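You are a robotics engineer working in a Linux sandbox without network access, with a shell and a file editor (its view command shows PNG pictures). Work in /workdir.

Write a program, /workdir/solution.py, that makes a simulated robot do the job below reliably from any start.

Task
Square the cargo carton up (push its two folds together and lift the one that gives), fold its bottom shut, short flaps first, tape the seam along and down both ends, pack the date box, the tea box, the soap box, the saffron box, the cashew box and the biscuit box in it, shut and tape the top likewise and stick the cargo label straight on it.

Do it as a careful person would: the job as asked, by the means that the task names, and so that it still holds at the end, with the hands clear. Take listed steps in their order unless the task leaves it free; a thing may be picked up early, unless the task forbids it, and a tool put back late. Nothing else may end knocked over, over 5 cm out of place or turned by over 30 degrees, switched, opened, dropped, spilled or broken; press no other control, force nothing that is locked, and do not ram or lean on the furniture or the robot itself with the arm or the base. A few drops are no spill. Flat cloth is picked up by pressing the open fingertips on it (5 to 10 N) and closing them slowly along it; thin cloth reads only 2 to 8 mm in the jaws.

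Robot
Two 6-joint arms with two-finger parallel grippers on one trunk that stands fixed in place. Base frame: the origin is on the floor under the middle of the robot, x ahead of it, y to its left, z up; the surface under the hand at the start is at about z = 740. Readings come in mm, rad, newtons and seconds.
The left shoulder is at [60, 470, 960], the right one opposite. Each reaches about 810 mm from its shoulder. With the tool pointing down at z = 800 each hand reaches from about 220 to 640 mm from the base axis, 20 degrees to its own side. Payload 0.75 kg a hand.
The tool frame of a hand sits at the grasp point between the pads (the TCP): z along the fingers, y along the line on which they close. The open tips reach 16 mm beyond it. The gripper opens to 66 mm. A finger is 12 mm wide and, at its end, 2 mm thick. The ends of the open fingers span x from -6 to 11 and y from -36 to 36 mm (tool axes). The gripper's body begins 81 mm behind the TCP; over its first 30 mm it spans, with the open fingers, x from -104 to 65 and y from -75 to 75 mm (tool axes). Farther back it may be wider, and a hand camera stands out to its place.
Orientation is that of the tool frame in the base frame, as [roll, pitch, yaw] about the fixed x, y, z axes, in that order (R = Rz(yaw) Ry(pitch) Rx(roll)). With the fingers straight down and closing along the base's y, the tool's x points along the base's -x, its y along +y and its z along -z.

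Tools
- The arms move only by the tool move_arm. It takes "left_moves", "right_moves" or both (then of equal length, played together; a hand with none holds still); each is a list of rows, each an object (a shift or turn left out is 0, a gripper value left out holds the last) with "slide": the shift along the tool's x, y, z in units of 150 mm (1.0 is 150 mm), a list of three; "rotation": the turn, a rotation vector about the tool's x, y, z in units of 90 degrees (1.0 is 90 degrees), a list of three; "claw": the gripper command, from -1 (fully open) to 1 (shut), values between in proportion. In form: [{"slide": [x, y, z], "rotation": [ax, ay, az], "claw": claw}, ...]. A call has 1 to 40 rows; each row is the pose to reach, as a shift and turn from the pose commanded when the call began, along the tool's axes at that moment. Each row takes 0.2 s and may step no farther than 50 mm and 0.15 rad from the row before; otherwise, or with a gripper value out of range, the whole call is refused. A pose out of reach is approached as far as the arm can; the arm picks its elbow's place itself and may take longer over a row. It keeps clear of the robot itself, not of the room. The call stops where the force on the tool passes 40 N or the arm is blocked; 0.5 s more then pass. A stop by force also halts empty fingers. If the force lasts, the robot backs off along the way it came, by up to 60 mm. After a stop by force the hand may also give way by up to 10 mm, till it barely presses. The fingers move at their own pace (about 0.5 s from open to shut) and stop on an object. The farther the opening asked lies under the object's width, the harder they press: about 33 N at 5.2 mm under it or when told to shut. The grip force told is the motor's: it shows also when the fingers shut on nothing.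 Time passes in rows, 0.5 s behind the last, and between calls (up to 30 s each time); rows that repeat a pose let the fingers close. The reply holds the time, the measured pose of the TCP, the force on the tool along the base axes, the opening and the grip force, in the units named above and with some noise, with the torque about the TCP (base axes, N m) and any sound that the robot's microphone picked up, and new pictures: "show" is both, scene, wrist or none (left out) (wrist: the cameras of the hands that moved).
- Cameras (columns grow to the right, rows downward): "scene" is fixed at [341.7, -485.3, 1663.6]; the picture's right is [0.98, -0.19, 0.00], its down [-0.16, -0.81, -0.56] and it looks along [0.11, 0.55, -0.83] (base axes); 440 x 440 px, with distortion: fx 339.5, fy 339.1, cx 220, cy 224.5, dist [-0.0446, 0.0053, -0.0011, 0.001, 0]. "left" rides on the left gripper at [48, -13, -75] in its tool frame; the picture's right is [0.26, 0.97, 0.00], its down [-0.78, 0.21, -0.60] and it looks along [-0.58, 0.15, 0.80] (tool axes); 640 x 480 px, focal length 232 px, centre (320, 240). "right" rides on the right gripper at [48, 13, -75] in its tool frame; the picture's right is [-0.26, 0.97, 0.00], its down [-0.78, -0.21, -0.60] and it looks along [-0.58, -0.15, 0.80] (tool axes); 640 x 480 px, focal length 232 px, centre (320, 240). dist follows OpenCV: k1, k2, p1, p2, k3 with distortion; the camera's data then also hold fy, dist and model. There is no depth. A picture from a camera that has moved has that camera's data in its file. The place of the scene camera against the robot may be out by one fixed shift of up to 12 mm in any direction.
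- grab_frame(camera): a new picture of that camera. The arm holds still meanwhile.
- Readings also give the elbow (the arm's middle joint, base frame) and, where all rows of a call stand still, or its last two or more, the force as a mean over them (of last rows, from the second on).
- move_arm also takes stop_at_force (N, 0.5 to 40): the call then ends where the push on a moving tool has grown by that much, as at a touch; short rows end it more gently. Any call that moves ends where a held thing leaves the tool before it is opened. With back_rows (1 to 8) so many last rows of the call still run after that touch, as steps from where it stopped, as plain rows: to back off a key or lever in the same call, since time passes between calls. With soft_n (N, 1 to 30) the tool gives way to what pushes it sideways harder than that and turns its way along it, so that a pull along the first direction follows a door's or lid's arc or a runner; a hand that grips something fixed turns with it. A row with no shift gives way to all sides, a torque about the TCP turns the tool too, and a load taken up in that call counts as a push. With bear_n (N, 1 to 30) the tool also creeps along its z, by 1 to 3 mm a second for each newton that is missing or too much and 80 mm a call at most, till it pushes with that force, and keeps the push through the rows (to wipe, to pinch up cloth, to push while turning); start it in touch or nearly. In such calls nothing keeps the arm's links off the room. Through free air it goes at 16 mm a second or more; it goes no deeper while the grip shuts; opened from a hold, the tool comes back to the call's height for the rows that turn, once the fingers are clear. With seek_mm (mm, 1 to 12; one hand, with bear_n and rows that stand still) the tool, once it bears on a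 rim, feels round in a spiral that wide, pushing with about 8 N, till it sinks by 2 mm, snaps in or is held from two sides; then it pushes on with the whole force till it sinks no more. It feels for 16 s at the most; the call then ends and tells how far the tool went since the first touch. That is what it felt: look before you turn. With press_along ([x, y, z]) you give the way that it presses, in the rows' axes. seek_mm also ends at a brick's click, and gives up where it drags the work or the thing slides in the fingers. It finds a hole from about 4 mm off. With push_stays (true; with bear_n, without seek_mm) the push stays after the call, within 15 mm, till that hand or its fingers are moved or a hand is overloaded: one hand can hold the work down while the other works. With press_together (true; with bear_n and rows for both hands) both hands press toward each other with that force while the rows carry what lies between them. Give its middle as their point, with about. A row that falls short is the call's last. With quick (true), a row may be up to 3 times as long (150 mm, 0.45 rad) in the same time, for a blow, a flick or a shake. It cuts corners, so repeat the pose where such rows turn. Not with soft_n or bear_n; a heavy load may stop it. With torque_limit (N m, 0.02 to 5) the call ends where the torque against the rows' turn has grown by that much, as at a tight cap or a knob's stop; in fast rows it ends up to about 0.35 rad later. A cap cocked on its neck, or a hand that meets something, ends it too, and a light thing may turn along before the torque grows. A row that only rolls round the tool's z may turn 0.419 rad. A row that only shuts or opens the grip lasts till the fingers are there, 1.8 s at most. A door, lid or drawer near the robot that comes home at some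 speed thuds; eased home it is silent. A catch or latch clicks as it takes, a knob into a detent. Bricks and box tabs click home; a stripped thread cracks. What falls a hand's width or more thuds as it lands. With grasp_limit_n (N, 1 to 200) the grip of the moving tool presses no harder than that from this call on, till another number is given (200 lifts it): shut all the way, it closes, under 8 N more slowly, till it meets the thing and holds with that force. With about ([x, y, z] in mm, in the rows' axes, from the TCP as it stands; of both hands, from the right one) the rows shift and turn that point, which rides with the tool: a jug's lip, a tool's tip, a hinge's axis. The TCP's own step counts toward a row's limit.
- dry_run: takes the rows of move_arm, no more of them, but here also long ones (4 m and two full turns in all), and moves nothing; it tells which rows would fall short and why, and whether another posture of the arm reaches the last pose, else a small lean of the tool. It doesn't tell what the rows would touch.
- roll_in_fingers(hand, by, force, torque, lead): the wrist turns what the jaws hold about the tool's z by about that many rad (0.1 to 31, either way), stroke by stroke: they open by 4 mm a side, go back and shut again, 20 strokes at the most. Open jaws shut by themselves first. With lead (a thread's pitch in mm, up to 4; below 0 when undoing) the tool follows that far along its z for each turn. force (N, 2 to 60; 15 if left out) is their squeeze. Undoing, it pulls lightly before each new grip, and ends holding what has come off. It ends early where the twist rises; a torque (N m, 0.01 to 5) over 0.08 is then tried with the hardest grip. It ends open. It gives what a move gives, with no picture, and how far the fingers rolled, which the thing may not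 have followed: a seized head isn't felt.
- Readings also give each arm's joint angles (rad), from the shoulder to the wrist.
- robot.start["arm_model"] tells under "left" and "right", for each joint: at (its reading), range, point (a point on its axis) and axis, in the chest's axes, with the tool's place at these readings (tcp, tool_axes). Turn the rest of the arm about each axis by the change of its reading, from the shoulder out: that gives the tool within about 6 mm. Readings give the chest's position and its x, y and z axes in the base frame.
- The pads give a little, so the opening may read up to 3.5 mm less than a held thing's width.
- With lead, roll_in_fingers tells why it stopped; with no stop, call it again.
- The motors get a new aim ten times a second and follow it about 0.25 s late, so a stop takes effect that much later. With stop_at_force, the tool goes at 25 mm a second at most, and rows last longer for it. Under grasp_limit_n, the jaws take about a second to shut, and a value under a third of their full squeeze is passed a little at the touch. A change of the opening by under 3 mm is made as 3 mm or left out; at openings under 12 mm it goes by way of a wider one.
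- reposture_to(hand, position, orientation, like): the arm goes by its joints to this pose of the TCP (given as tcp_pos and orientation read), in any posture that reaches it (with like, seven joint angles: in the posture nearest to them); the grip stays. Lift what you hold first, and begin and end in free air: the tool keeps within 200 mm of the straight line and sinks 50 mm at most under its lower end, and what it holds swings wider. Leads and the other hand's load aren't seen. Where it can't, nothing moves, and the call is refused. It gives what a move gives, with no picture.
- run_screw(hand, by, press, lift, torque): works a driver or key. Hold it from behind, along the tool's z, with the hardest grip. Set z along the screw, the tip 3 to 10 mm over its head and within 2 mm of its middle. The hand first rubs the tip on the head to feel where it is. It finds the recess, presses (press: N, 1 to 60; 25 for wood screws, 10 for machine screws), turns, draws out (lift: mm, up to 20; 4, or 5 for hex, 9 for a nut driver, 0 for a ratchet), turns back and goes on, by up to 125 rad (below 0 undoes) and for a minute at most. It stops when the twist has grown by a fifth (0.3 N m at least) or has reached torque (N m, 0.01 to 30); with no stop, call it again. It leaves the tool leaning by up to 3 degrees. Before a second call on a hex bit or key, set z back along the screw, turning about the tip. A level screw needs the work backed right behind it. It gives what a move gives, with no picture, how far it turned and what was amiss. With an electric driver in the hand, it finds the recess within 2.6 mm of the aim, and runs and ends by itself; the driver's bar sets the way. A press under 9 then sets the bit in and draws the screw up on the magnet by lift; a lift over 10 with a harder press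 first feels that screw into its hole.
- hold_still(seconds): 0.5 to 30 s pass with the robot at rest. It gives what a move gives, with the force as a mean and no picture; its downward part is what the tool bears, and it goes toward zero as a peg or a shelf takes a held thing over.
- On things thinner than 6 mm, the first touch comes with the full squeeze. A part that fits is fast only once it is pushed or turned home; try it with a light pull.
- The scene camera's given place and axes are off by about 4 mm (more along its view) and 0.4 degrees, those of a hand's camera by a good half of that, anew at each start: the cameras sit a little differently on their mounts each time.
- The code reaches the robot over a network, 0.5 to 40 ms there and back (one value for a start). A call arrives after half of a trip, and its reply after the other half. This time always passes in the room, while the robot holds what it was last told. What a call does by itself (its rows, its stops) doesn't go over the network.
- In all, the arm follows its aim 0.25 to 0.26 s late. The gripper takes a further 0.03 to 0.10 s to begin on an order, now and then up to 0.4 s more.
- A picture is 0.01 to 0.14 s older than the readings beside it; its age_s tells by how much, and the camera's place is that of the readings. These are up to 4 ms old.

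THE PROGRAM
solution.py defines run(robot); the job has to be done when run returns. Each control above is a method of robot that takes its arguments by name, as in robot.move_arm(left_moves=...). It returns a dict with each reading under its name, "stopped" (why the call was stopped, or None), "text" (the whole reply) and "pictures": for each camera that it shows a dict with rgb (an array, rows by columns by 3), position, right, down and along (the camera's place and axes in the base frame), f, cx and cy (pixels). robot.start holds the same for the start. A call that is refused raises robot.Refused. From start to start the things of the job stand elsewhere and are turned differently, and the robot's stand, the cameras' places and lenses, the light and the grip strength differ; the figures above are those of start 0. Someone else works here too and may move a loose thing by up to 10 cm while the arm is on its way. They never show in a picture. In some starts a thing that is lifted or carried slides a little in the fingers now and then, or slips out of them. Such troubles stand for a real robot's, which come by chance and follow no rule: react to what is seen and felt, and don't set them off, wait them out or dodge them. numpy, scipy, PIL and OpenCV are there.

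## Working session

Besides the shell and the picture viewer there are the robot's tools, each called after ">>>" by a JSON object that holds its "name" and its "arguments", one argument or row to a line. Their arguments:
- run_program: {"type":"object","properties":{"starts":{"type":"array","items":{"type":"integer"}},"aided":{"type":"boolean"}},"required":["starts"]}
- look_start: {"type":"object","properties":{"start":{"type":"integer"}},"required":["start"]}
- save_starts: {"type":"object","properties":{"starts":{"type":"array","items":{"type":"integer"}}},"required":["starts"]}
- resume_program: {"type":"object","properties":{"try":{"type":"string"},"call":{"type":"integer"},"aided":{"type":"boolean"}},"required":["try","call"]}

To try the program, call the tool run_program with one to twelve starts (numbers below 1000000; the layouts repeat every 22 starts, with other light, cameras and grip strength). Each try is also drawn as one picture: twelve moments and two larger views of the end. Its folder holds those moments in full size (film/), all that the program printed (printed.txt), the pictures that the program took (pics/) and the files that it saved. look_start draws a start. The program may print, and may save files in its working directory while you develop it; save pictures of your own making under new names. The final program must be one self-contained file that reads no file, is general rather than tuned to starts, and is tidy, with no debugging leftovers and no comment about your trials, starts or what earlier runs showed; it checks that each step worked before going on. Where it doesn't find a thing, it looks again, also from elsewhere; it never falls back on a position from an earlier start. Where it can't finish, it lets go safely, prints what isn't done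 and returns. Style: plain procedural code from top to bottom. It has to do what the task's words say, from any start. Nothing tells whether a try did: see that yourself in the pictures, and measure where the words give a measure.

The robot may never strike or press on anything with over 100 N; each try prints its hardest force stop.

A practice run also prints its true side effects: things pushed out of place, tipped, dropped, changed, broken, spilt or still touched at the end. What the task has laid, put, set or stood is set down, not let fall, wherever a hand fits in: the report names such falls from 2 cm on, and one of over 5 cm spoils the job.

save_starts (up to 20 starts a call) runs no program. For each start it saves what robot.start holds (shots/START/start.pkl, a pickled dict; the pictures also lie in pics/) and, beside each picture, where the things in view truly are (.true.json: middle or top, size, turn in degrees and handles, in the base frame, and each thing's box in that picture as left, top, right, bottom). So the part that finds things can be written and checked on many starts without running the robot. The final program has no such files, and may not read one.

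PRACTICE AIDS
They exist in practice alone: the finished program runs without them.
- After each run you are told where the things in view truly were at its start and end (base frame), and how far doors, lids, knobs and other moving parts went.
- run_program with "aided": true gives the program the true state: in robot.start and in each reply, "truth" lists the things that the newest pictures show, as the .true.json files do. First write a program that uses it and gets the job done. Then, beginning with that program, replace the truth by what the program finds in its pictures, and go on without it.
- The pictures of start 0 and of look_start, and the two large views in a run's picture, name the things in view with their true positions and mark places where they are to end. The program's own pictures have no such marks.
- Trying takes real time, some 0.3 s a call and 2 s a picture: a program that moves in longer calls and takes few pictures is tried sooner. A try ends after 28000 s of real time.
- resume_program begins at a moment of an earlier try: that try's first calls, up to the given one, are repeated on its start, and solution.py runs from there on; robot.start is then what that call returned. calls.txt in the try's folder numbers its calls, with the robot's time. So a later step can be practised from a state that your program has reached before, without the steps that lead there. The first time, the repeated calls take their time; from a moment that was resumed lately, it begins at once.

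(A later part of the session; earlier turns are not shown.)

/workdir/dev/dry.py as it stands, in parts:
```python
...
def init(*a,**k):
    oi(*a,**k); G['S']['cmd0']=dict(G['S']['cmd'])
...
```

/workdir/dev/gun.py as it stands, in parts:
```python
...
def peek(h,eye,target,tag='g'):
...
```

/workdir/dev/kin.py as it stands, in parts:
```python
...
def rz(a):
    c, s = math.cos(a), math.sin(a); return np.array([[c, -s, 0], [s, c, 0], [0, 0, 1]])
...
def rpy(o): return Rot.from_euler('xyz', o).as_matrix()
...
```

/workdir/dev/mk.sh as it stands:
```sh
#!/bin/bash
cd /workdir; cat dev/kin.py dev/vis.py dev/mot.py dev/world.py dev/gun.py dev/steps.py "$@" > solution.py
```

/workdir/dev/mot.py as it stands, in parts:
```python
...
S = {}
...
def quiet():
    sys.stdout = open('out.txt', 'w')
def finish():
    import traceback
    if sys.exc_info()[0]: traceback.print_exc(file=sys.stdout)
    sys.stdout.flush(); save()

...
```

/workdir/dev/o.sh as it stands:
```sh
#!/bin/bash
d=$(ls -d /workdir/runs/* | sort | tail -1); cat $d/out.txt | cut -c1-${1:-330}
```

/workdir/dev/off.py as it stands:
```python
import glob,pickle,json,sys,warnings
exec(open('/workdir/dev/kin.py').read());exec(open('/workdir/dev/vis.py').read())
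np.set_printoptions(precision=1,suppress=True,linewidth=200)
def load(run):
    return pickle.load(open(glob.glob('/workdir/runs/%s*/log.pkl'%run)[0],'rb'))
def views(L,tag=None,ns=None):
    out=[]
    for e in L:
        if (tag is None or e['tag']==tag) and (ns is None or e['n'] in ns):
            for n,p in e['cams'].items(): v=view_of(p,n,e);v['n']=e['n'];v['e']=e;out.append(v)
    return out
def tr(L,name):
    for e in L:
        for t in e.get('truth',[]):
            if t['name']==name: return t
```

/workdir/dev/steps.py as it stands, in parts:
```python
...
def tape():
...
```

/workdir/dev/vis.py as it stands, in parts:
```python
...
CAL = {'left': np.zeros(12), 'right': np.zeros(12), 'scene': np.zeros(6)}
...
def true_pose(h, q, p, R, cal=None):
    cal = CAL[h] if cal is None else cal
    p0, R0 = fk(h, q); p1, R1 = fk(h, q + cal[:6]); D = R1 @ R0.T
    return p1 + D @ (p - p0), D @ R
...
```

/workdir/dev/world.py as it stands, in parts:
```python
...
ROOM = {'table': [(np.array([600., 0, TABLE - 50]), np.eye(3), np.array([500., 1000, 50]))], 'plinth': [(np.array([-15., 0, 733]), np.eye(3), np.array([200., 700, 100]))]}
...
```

View /workdir/v.png

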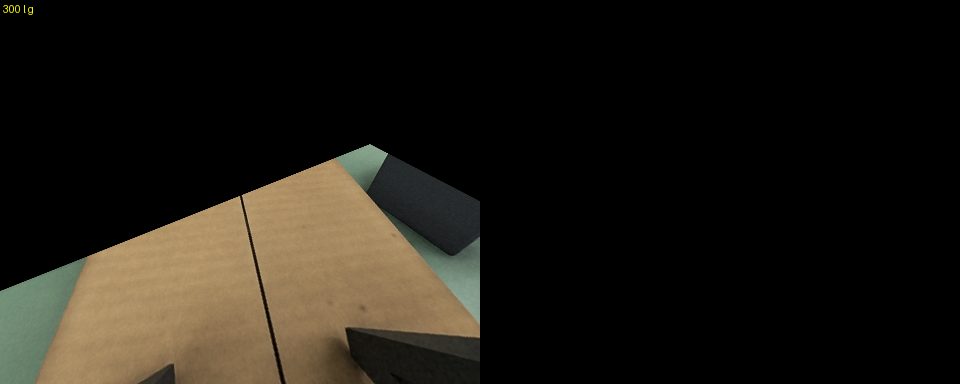

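```bash
cd /workdir; cat > dev/t5.py <<'E'
exec(open('/workdir/dev/off.py').read())
for run,ns in (('068',(104,105,109,110)),('073',(282,285,288,289,291,292,296,297,299)),('074',(289,296))):
    for e in load(run):
        if e['n'] in ns:
            g=[t for t in e['truth'] if t['name']=='red tape gun']; c=[t for t in e['truth'] if t['name']=='cargo carton']
            if not g: print(run,e['n'],'no gun'); continue
            g=g[0]; CAL.update(e['cal']); p,R=true_pose('right',np.delete(e['right_joint angles'],2),np.array(e['right_tcp_pos']),rpy(e['right_orientation']))
            H=np.array(g['handles'][0]); C=np.array(g['centre']); G=R@e['gun']['R']
            print(run,e['n'],'H',H,'C',C,'H in tool',R.T@(H-[7,-4,0]-p),'C-H in model gun',G.T@(C-H),g['yaw'],g['tilt'],g.get('foot_top_z'),c and c[0]['foot_top_z'],e['right_finger_gap'])
E
python3 dev/t5.py; python3 dev/up.py 073 3 all:g 402,-36,870 420 288,289,291,292,296,297,299
```

```text
068 104 H [ 474.  -90. 1177.] C [ 505. -111. 1090.] H in tool [-26.3   7.3 -33.1] C-H in model gun [93.  17.8  0.3] -34.0 90 [926.0, 1253.0] [826.0, 927.0] 21.7
068 105 H [ 386.  -34. 1177.] C [ 415.  -54. 1089.] H in tool [-25.3   7.5 -33.3] C-H in model gun [93.1 17.7 -0.3] -36.0 90 [926.0, 1252.0] [826.0, 927.0] 21.7
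068 109 H [ 296.   25. 1176.] C [ 330.    1. 1090.] H in tool [-24.9   7.4 -35. ] C-H in model gun [93.8 18.1  0.4] -36.0 90 [926.0, 1255.0] [826.0, 927.0] 21.7
068 110 H [ 173.  106. 1101.] C [ 245.   57. 1062.] H in tool [-25.5   6.7 -39.8] C-H in model gun [93.1 20.8 -0.4] -34.0 89 [923.0, 1201.0] [826.0, 927.0] 21.7
073 282 H [ 533. -485.  793.] C [ 516. -392.  787.] H in tool [-26.8   0.5 -28.3] C-H in model gun [91.8 19.  13.7] 89.0 4 [747.0, 826.0] [742.0, 843.0] 21.7
073 285 H [ 534.  -98. 1110.] C [ 560. -124. 1022.] H in tool [-36.6   6.9 -33.5] C-H in model gun [93.2 16.7 11.1] -58.0 84 [857.0, 1188.0] [742.0, 843.0] 21.7
073 288 H [ 510.  -89. 1033.] C [ 540. -116.  946.] H in tool [-35.4  10.7 -34.5] C-H in model gun [92.8 22.1  9.5] -54.0 83 [780.0, 1113.0] [742.0, 843.0] 22.0
073 289 H [ 497.  -80. 1084.] C [ 531. -106.  999.] H in tool [-34.3  10.6 -34.8] C-H in model gun [92.2 22.2  8.2] -45.0 85 [833.0, 1166.0] [742.0, 843.0] 22.0
073 291 H [ 485.  -78. 1093.] C [ 512. -104. 1006.] H in tool [-34.1   7.8 -34.6] C-H in model gun [92.7 17.6  8.6] -56.0 84 [841.0, 1171.0] [742.0, 843.0] 21.7
073 292 H [ 379.  -21. 1094.] C [ 405.  -45. 1005.] H in tool [-32.7   7.5 -36.1] C-H in model gun [93.7 17.8  8.7] -57.0 84 [841.0, 1169.0] [742.0, 843.0] 21.7
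073 296 H [ 290.   26. 1092.] C [ 321.   -2. 1007.] H in tool [-32.3   6.7 -36.1] C-H in model gun [92.5 17.7  9.9] -50.0 84 [840.0, 1173.0] [742.0, 843.0] 21.7
073 297 H [ 159.   94. 1021.] C [230.  46. 981.] H in tool [-33.4   5.4 -40.5] C-H in model gun [92.1 19.5  9.5] -35.0 86 [839.0, 1122.0] [742.0, 843.0] 21.7
073 299 H [ 141.   99. 1013.] C [212.  52. 970.] H in tool [-32.5   5.3 -40.7] C-H in model gun [93.3 17.9  8.6] -35.0 85 [826.0, 1115.0] [742.0, 843.0] 21.7
074 289 H [ 474.  -69. 1093.] C [ 500.  -96. 1006.] H in tool [-35.7   6.7 -35.2] C-H in model gun [92.7 16.6 10.6] -61.0 82 [840.0, 1171.0] [742.0, 843.0] 21.7
074 296 H [ 384.  -23. 1092.] C [ 411.  -53. 1006.] H in tool [-35.5   7.5 -35.4] C-H in model gun [92.4 18.3 12.2] -62.0 82 [840.0, 1172.0] [742.0, 843.0] 21.7
/workdir/runs/073_start18 7 (1440, 1152)
```

View /workdir/v.png

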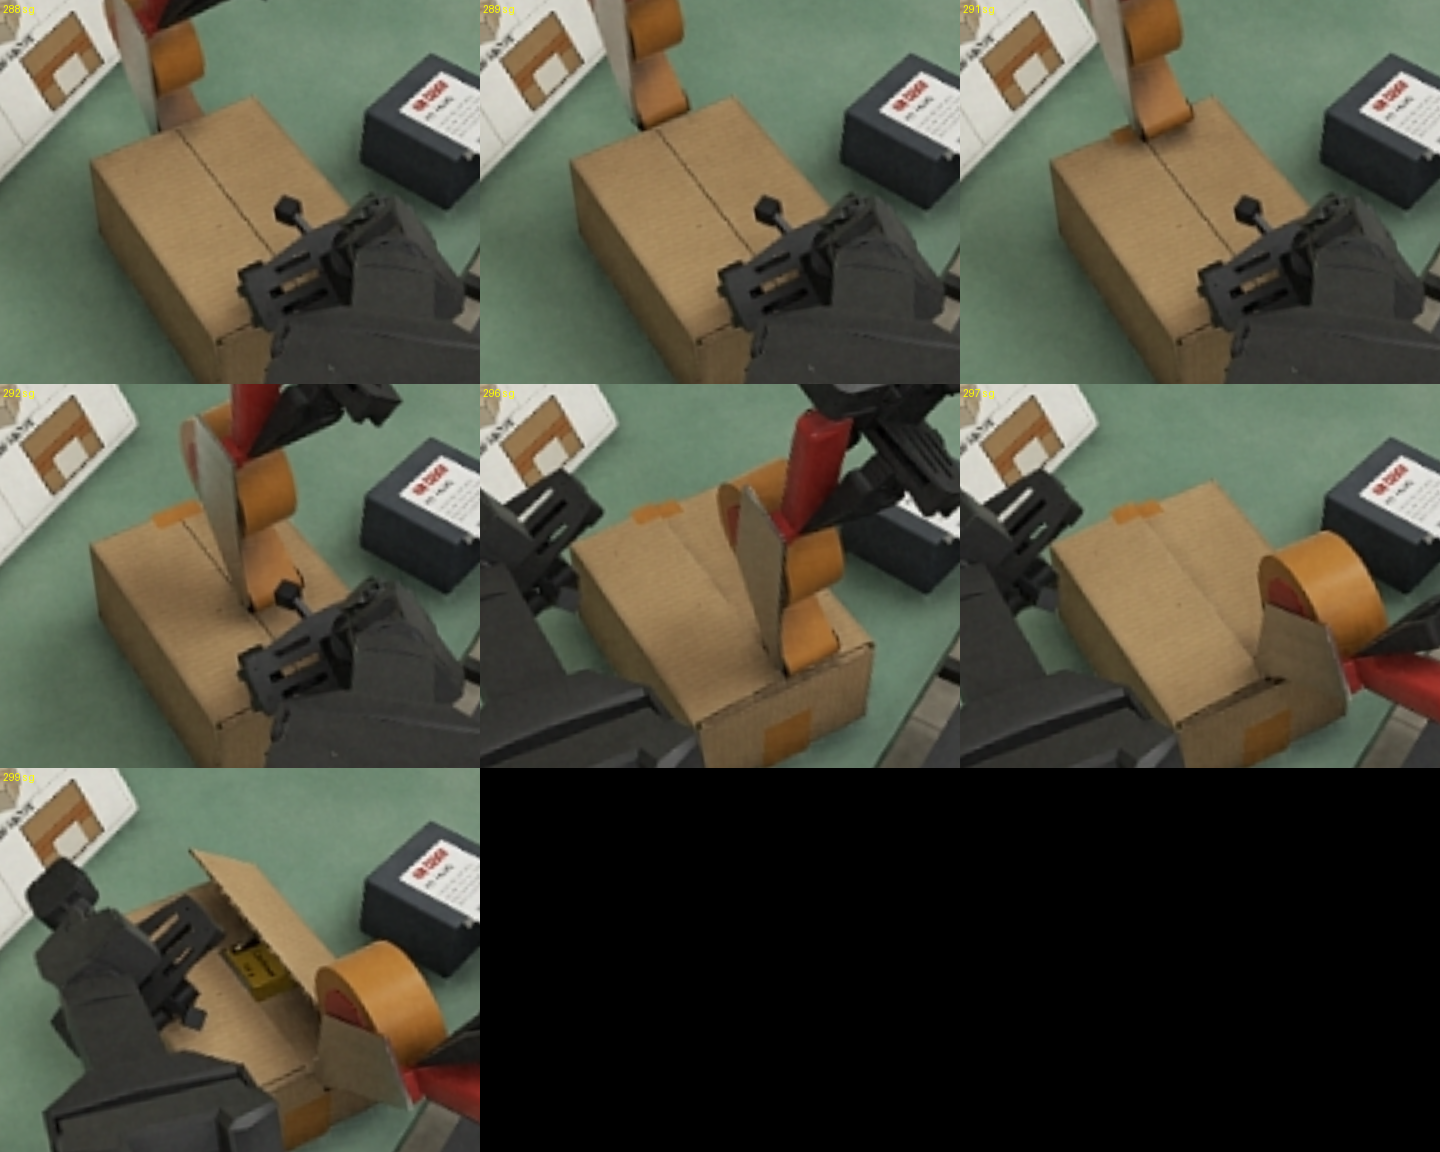

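```bash
cd /workdir/dev
cat > e45.py <<'E'
def run(robot):
    init(robot); quiet()
    try:
        c=np.array([285.,-282,815]); B=rz(math.radians(-11))
        ROOM['feeder']=[(np.array([311,-287,778.]),B,np.array([62,62,38.])),(c,B,np.array([57,38,3.]))]
        ROOM['flat']=[(np.array([383,10,745.]),np.eye(3),np.array([150,220,8.]))]
        ROOM['gun']=[(np.array([518,-387,769.]),rz(math.radians(88)),np.array([154,63,29.]))]
        for e in ((-40,0,150),(-50,140,40),(-50,-150,30),(-110,60,70),(-60,130,10),(60,0,150)):
            peek('right', c+B@e, c+B@[-40,0,0]); print([t for t in S['last']['truth'] if 'label' in t['name']])
    finally: finish()
E
./mk.sh dev/e45.py; python3 dry.py 18 | tail
```

```text
[{'name': 'cargo label', 'centre': [292.0, -286.0, 815.0], 'size': [76.0, 114.0, 0.0], 'yaw': -101.0, 'tilt': 0, 'foot_top_z': [814.0, 816.0], 'box': [343, 143, 387, 178]}, {'name': 'cargo label', 'centre': [292.0, -286.0, 815.0], 'size': [76.0, 114.0, 0.0], 'yaw': -101.0, 'tilt': 0, 'foot_top_z': [814.0, 816.0], 'box': [53, 148, 160, 237]}, {'name': 'cargo label', 'centre': [292.0, -286.0, 815.0], 'size': [76.0, 114.0, 0.0], 'yaw': -101.0, 'tilt': 0, 'foot_top_z': [814.0, 816.0]}]
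[{'name': 'cargo label', 'centre': [292.0, -286.0, 815.0], 'size': [76.0, 114.0, 0.0], 'yaw': -101.0, 'tilt': 0, 'foot_top_z': [814.0, 816.0], 'box': [343, 143, 387, 178]}, {'name': 'cargo label', 'centre': [292.0, -286.0, 815.0], 'size': [76.0, 114.0, 0.0], 'yaw': -101.0, 'tilt': 0, 'foot_top_z': [814.0, 816.0], 'box': [53, 148, 160, 237]}, {'name': 'cargo label', 'centre': [292.0, -286.0, 815.0], 'size': [76.0, 114.0, 0.0], 'yaw': -101.0, 'tilt': 0, 'foot_top_z': [814.0, 816.0]}]
no peek [ 207.3 -419.7  845. ]
[{'name': 'cargo label', 'centre': [292.0, -286.0, 815.0], 'size': [76.0, 114.0, 0.0], 'yaw': -101.0, 'tilt': 0, 'foot_top_z': [814.0, 816.0], 'box': [343, 143, 387, 178]}, {'name': 'cargo label', 'centre': [292.0, -286.0, 815.0], 'size': [76.0, 114.0, 0.0], 'yaw': -101.0, 'tilt': 0, 'foot_top_z': [814.0, 816.0], 'box': [53, 148, 160, 237]}, {'name': 'cargo label', 'centre': [292.0, -286.0, 815.0], 'size': [76.0, 114.0, 0.0], 'yaw': -101.0, 'tilt': 0, 'foot_top_z': [814.0, 816.0]}]
[{'name': 'cargo label', 'centre': [292.0, -286.0, 815.0], 'size': [76.0, 114.0, 0.0], 'yaw': -101.0, 'tilt': 0, 'foot_top_z': [814.0, 816.0], 'box': [343, 143, 387, 178]}, {'name': 'cargo label', 'centre': [292.0, -286.0, 815.0], 'size': [76.0, 114.0, 0.0], 'yaw': -101.0, 'tilt': 0, 'foot_top_z': [814.0, 816.0], 'box': [53, 148, 160, 237]}, {'name': 'cargo label', 'centre': [292.0, -286.0, 815.0], 'size': [76.0, 114.0, 0.0], 'yaw': -101.0, 'tilt': 0, 'foot_top_z': [814.0, 816.0]}]
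[{'name': 'cargo label', 'centre': [292.0, -286.0, 815.0], 'size': [76.0, 114.0, 0.0], 'yaw': -101.0, 'tilt': 0, 'foot_top_z': [814.0, 816.0], 'box': [343, 143, 387, 178]}, {'name': 'cargo label', 'centre': [292.0, -286.0, 815.0], 'size': [76.0, 114.0, 0.0], 'yaw': -101.0, 'tilt': 0, 'foot_top_z': [814.0, 816.0], 'box': [53, 148, 160, 237]}, {'name': 'cargo label', 'centre': [292.0, -286.0, 815.0], 'size': [76.0, 114.0, 0.0], 'yaw': -101.0, 'tilt': 0, 'foot_top_z': [814.0, 816.0]}]
[{'name': 'cargo label', 'centre': [292.0, -286.0, 815.0], 'size': [76.0, 114.0, 0.0], 'yaw': -101.0, 'tilt': 0, 'foot_top_z': [814.0, 816.0], 'box': [343, 143, 387, 178]}, {'name': 'cargo label', 'centre': [292.0, -286.0, 815.0], 'size': [76.0, 114.0, 0.0], 'yaw': -101.0, 'tilt': 0, 'foot_top_z': [814.0, 816.0], 'box': [53, 148, 160, 237]}, {'name': 'cargo label', 'centre': [292.0, -286.0, 815.0], 'size': [76.0, 114.0, 0.0], 'yaw': -101.0, 'tilt': 0, 'foot_top_z': [814.0, 816.0]}]
```

>>> {"name": "run_program", "arguments": {
  "starts": [18],
  "aided": true
}}

```text
start 18: the program ran to its end; ended at 23 s after 10 calls; force stops 0; side effects: none; picture: runs/075_start18/film.png
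truly, at the start (base frame, mm): cargo carton middle [383.0, 102.0, 742.0], turned -86.0 degrees; date box middle [331.0, 334.0, 758.0], turned 96.0 degrees; cargo carton inside top [339.0, 99.0, 828.0], turned -86.0 degrees; tea box middle [611.0, 442.0, 760.0], turned 66.0 degrees; soap box middle [308.0, 450.0, 755.0], turned -153.0 degrees; saffron box middle [509.0, 342.0, 751.0], turned -74.0 degrees; cashew box middle [619.0, 307.0, 759.0], turned 99.0 degrees; biscuit box middle [452.0, 475.0, 757.0], turned -20.0 degrees; cargo label middle [292.0, -286.0, 815.0], turned -101.0 degrees; cargo carton back bottom flap middle [300.0, -74.0, 752.0], turned to 0.0 degrees (shut 90.0, open 0.0); cargo carton back wall middle [394.0, -68.0, 752.0], turned to 178.0 degrees (shut 90.0, open 0.0); cargo carton front bottom flap middle [289.0, 96.0, 742.0], turned to 0.0 degrees (shut 90.0, open 0.0); cargo carton left bottom flap middle [291.0, 131.0, 749.0], turned to 0.0 degrees (shut 90.0, open 0.0); cargo carton left wall middle [381.0, 137.0, 749.0], turned to 2.0 degrees (shut 90.0, open 0.0); cargo carton back top flap middle [488.0, -62.0, 752.0], turned to 0.0 degrees (shut 90.0, open 0.0); cargo carton front top flap middle [477.0, 108.0, 742.0], turned to 0.0 degrees (shut 90.0, open 0.0)
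truly, at the end (base frame, mm): cargo carton middle [383.0, 102.0, 742.0], turned -86.0 degrees; date box middle [331.0, 334.0, 758.0], turned 96.0 degrees; cargo carton inside top [339.0, 99.0, 828.0], turned -86.0 degrees; tea box middle [611.0, 442.0, 760.0], turned 66.0 degrees; soap box middle [308.0, 450.0, 755.0], turned -153.0 degrees; saffron box middle [509.0, 342.0, 751.0], turned -74.0 degrees; cashew box middle [619.0, 307.0, 759.0], turned 99.0 degrees; biscuit box middle [452.0, 475.0, 757.0], turned -20.0 degrees; cargo label middle [292.0, -286.0, 815.0], turned -101.0 degrees; label feeder middle [318.0, -291.0, 777.0], turned -101.0 degrees; cargo carton right bottom flap middle [306.0, -109.0, 745.0], turned to -0.0 degrees (shut 90.0, open 0.0); cargo carton right wall middle [396.0, -103.0, 745.0], turned to 2.0 degrees (shut 90.0, open 0.0); red tape gun middle [526.0, -390.0, 769.0], turned 88.0 degrees; cargo carton back bottom flap middle [300.0, -74.0, 752.0], turned to 0.0 degrees (shut 90.0, open 0.0); cargo carton back wall middle [394.0, -68.0, 752.0], turned to 178.0 degrees (shut 90.0, open 0.0); cargo carton right top flap middle [486.0, -97.0, 745.0], turned to -0.0 degrees (shut 90.0, open 0.0)
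truly, parts that move: cargo carton back bottom flap turns from 90 (shut) to 0 (open) degrees: 0 at the start, 0 to 0 on the way, 0 at the end; cargo carton back wall turns from 90 (shut) to 0 (open) degrees: 178 at the start, 178 to 178 on the way, 178 at the end; cargo carton front bottom flap turns from 90 (shut) to 0 (open) degrees: 0 at the start, 0 to 0 on the way, 0 at the end; cargo carton left bottom flap turns from 90 (shut) to 0 (open) degrees: 0 at the start, 0 to 0 on the way, 0 at the end; cargo carton left wall turns from 90 (shut) to 0 (open) degrees: 2 at the start, 2 to 2 on the way, 2 at the end; cargo carton back top flap turns from 90 (shut) to 0 (open) degrees: 0 at the start, 0 to 0 on the way, 0 at the end; cargo carton front top flap turns from 90 (shut) to 0 (open) degrees: 0 at the start, 0 to 0 on the way, 0 at the end; cargo carton right bottom flap turns from 90 (shut) to 0 (open) degrees: -0 at the start, -0 to -0 on the way, -0 at the end
```

```bash
cd /workdir; dev/o.sh 700 | head -4; python3 dev/up.py - 3 right:g 265,-278,805 190
```

```text
[{'name': 'cargo label', 'centre': [292.0, -286.0, 815.0], 'size': [76.0, 114.0, 0.0], 'yaw': -101.0, 'tilt': 0, 'foot_top_z': [814.0, 816.0]}, {'name': 'label feeder', 'centre': [318.0, -291.0, 777.0], 'size': [120.0, 118.0, 75.0], 'yaw': -101.0, 'tilt': 0, 'foot_top_z': [740.0, 815.0]}]
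[{'name': 'cargo label', 'centre': [292.0, -286.0, 815.0], 'size': [76.0, 114.0, 0.0], 'yaw': -101.0, 'tilt': 0, 'foot_top_z': [814.0, 816.0]}, {'name': 'label feeder', 'centre': [318.0, -291.0, 777.0], 'size': [120.0, 118.0, 75.0], 'yaw': -101.0, 'tilt': 0, 'foot_top_z': [740.0, 815.0]}]
no peek [ 207.3 -419.7  845. ]
[{'name': 'cargo label', 'centre': [292.0, -286.0, 815.0], 'size': [76.0, 114.0, 0.0], 'yaw': -101.0, 'tilt': 0, 'foot_top_z': [814.0, 816.0]}, {'name': 'label feeder', 'centre': [318.0, -291.0, 777.0], 'size': [120.0, 118.0, 75.0], 'yaw': -101.0, 'tilt': 0, 'foot_top_z': [740.0, 815.0]}]
/workdir/runs/075_start18 5 (1440, 768)
```

View /workdir/v.png

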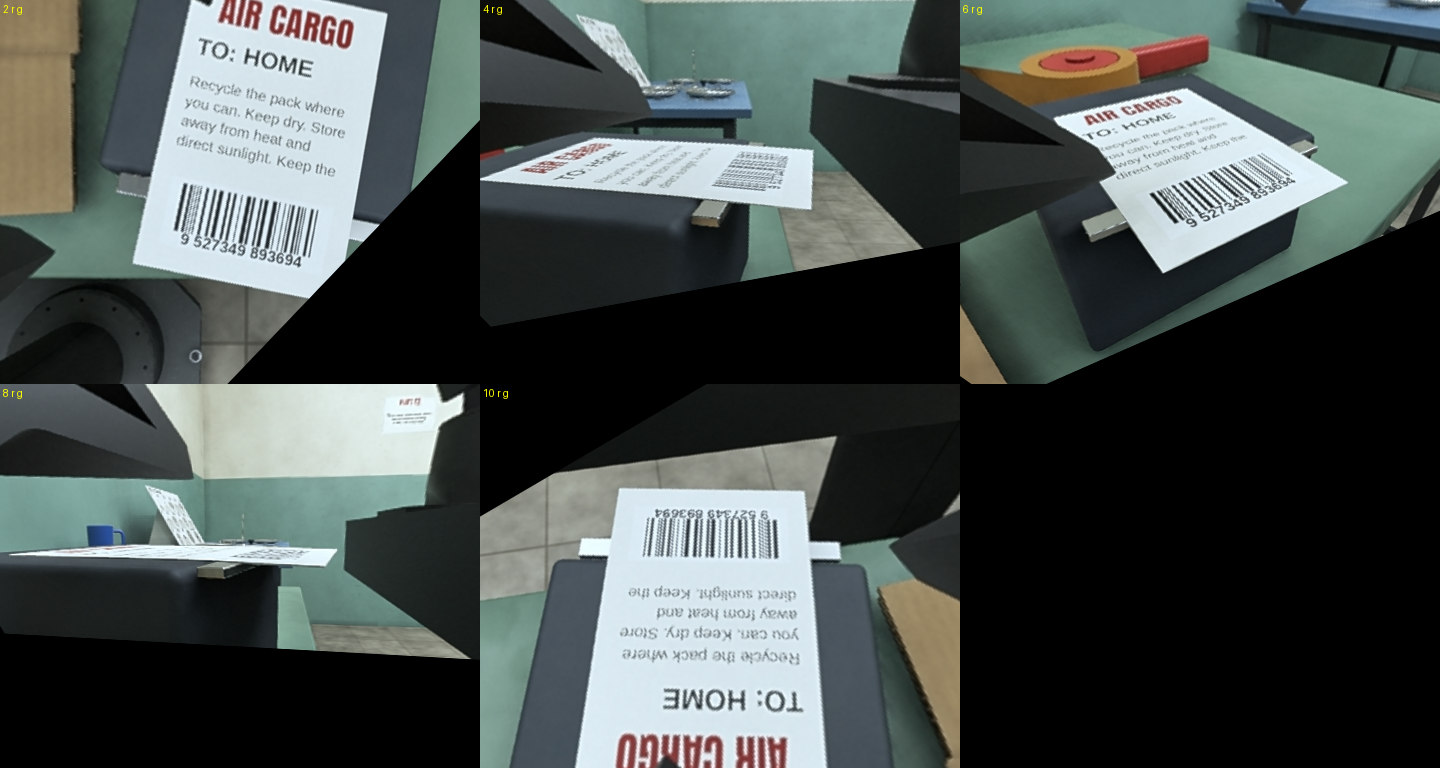

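```bash
cd /workdir; ls; ls dev; wc -l dev/*.py
```

```text
dev
m1.png
m2.png
pics
runs
shots
solution.py
start0
v.png
cal.pkl
cal_free.pkl
camerr.py
dry.py
e1.py
e10.py
e11.py
e12.py
e13.py
e14.py
e15.py
e16.py
e17.py
e18.py
e19.py
e2.py
e20.py
e21.py
e22.py
e23.py
e24.py
e25.py
e26.py
e27.py
e28.py
e29.py
e3.py
e30.py
e31.py
e32.py
e33.py
e34.py
e35.py
e36.py
e37.py
e38.py
e39.py
e4.py
e40.py
e41.py
e42.py
e43.py
e44.py
e45.py
e5.py
e6.py
e7.py
e8.py
e9.py
fr.py
fr2.py
fx.py
fx2.py
fx3.py
fx4.py
gun.py
kin.py
lib0.py
mk.sh
mont.py
mot.py
mot_old.py
o.sh
o2.sh
off.py
steps.py
t.py
t2.py
t3.py
t4.py
t5.py
tpl.pkl
truecam.py
up.py
vis.py
world.py
    21 dev/camerr.py
    59 dev/dry.py
    26 dev/e1.py
    12 dev/e10.py
    20 dev/e11.py
    19 dev/e12.py
    12 dev/e13.py
    17 dev/e14.py
    13 dev/e15.py
    17 dev/e16.py
    15 dev/e17.py
    25 dev/e18.py
    20 dev/e19.py
    25 dev/e2.py
    15 dev/e20.py
     7 dev/e21.py
    13 dev/e22.py
    11 dev/e23.py
    33 dev/e24.py
    22 dev/e25.py
    12 dev/e26.py
    13 dev/e27.py
     6 dev/e28.py
     6 dev/e29.py
    26 dev/e3.py
     6 dev/e30.py
     7 dev/e31.py
     8 dev/e32.py
     7 dev/e33.py
    15 dev/e34.py
    23 dev/e35.py
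    33 dev/e36.py
    13 dev/e37.py
    23 dev/e38.py
    17 dev/e39.py
    11 dev/e4.py
     8 dev/e40.py
    13 dev/e41.py
    33 dev/e42.py
    11 dev/e43.py
    10 dev/e44.py
    10 dev/e45.py
    20 dev/e5.py
    20 dev/e6.py
    14 dev/e7.py
    18 dev/e8.py
    14 dev/e9.py
    30 dev/fr.py
    22 dev/fr2.py
    39 dev/fx.py
    25 dev/fx2.py
    13 dev/fx3.py
    27 dev/fx4.py
    43 dev/gun.py
    50 dev/kin.py
    29 dev/lib0.py
    23 dev/mont.py
   196 dev/mot.py
   171 dev/mot_old.py
    15 dev/off.py
   174 dev/steps.py
    51 dev/t.py
    10 dev/t2.py
    10 dev/t3.py
    26 dev/t4.py
     9 dev/t5.py
    77 dev/truecam.py
    20 dev/up.py
   128 dev/vis.py
    97 dev/world.py
  2084 total
```

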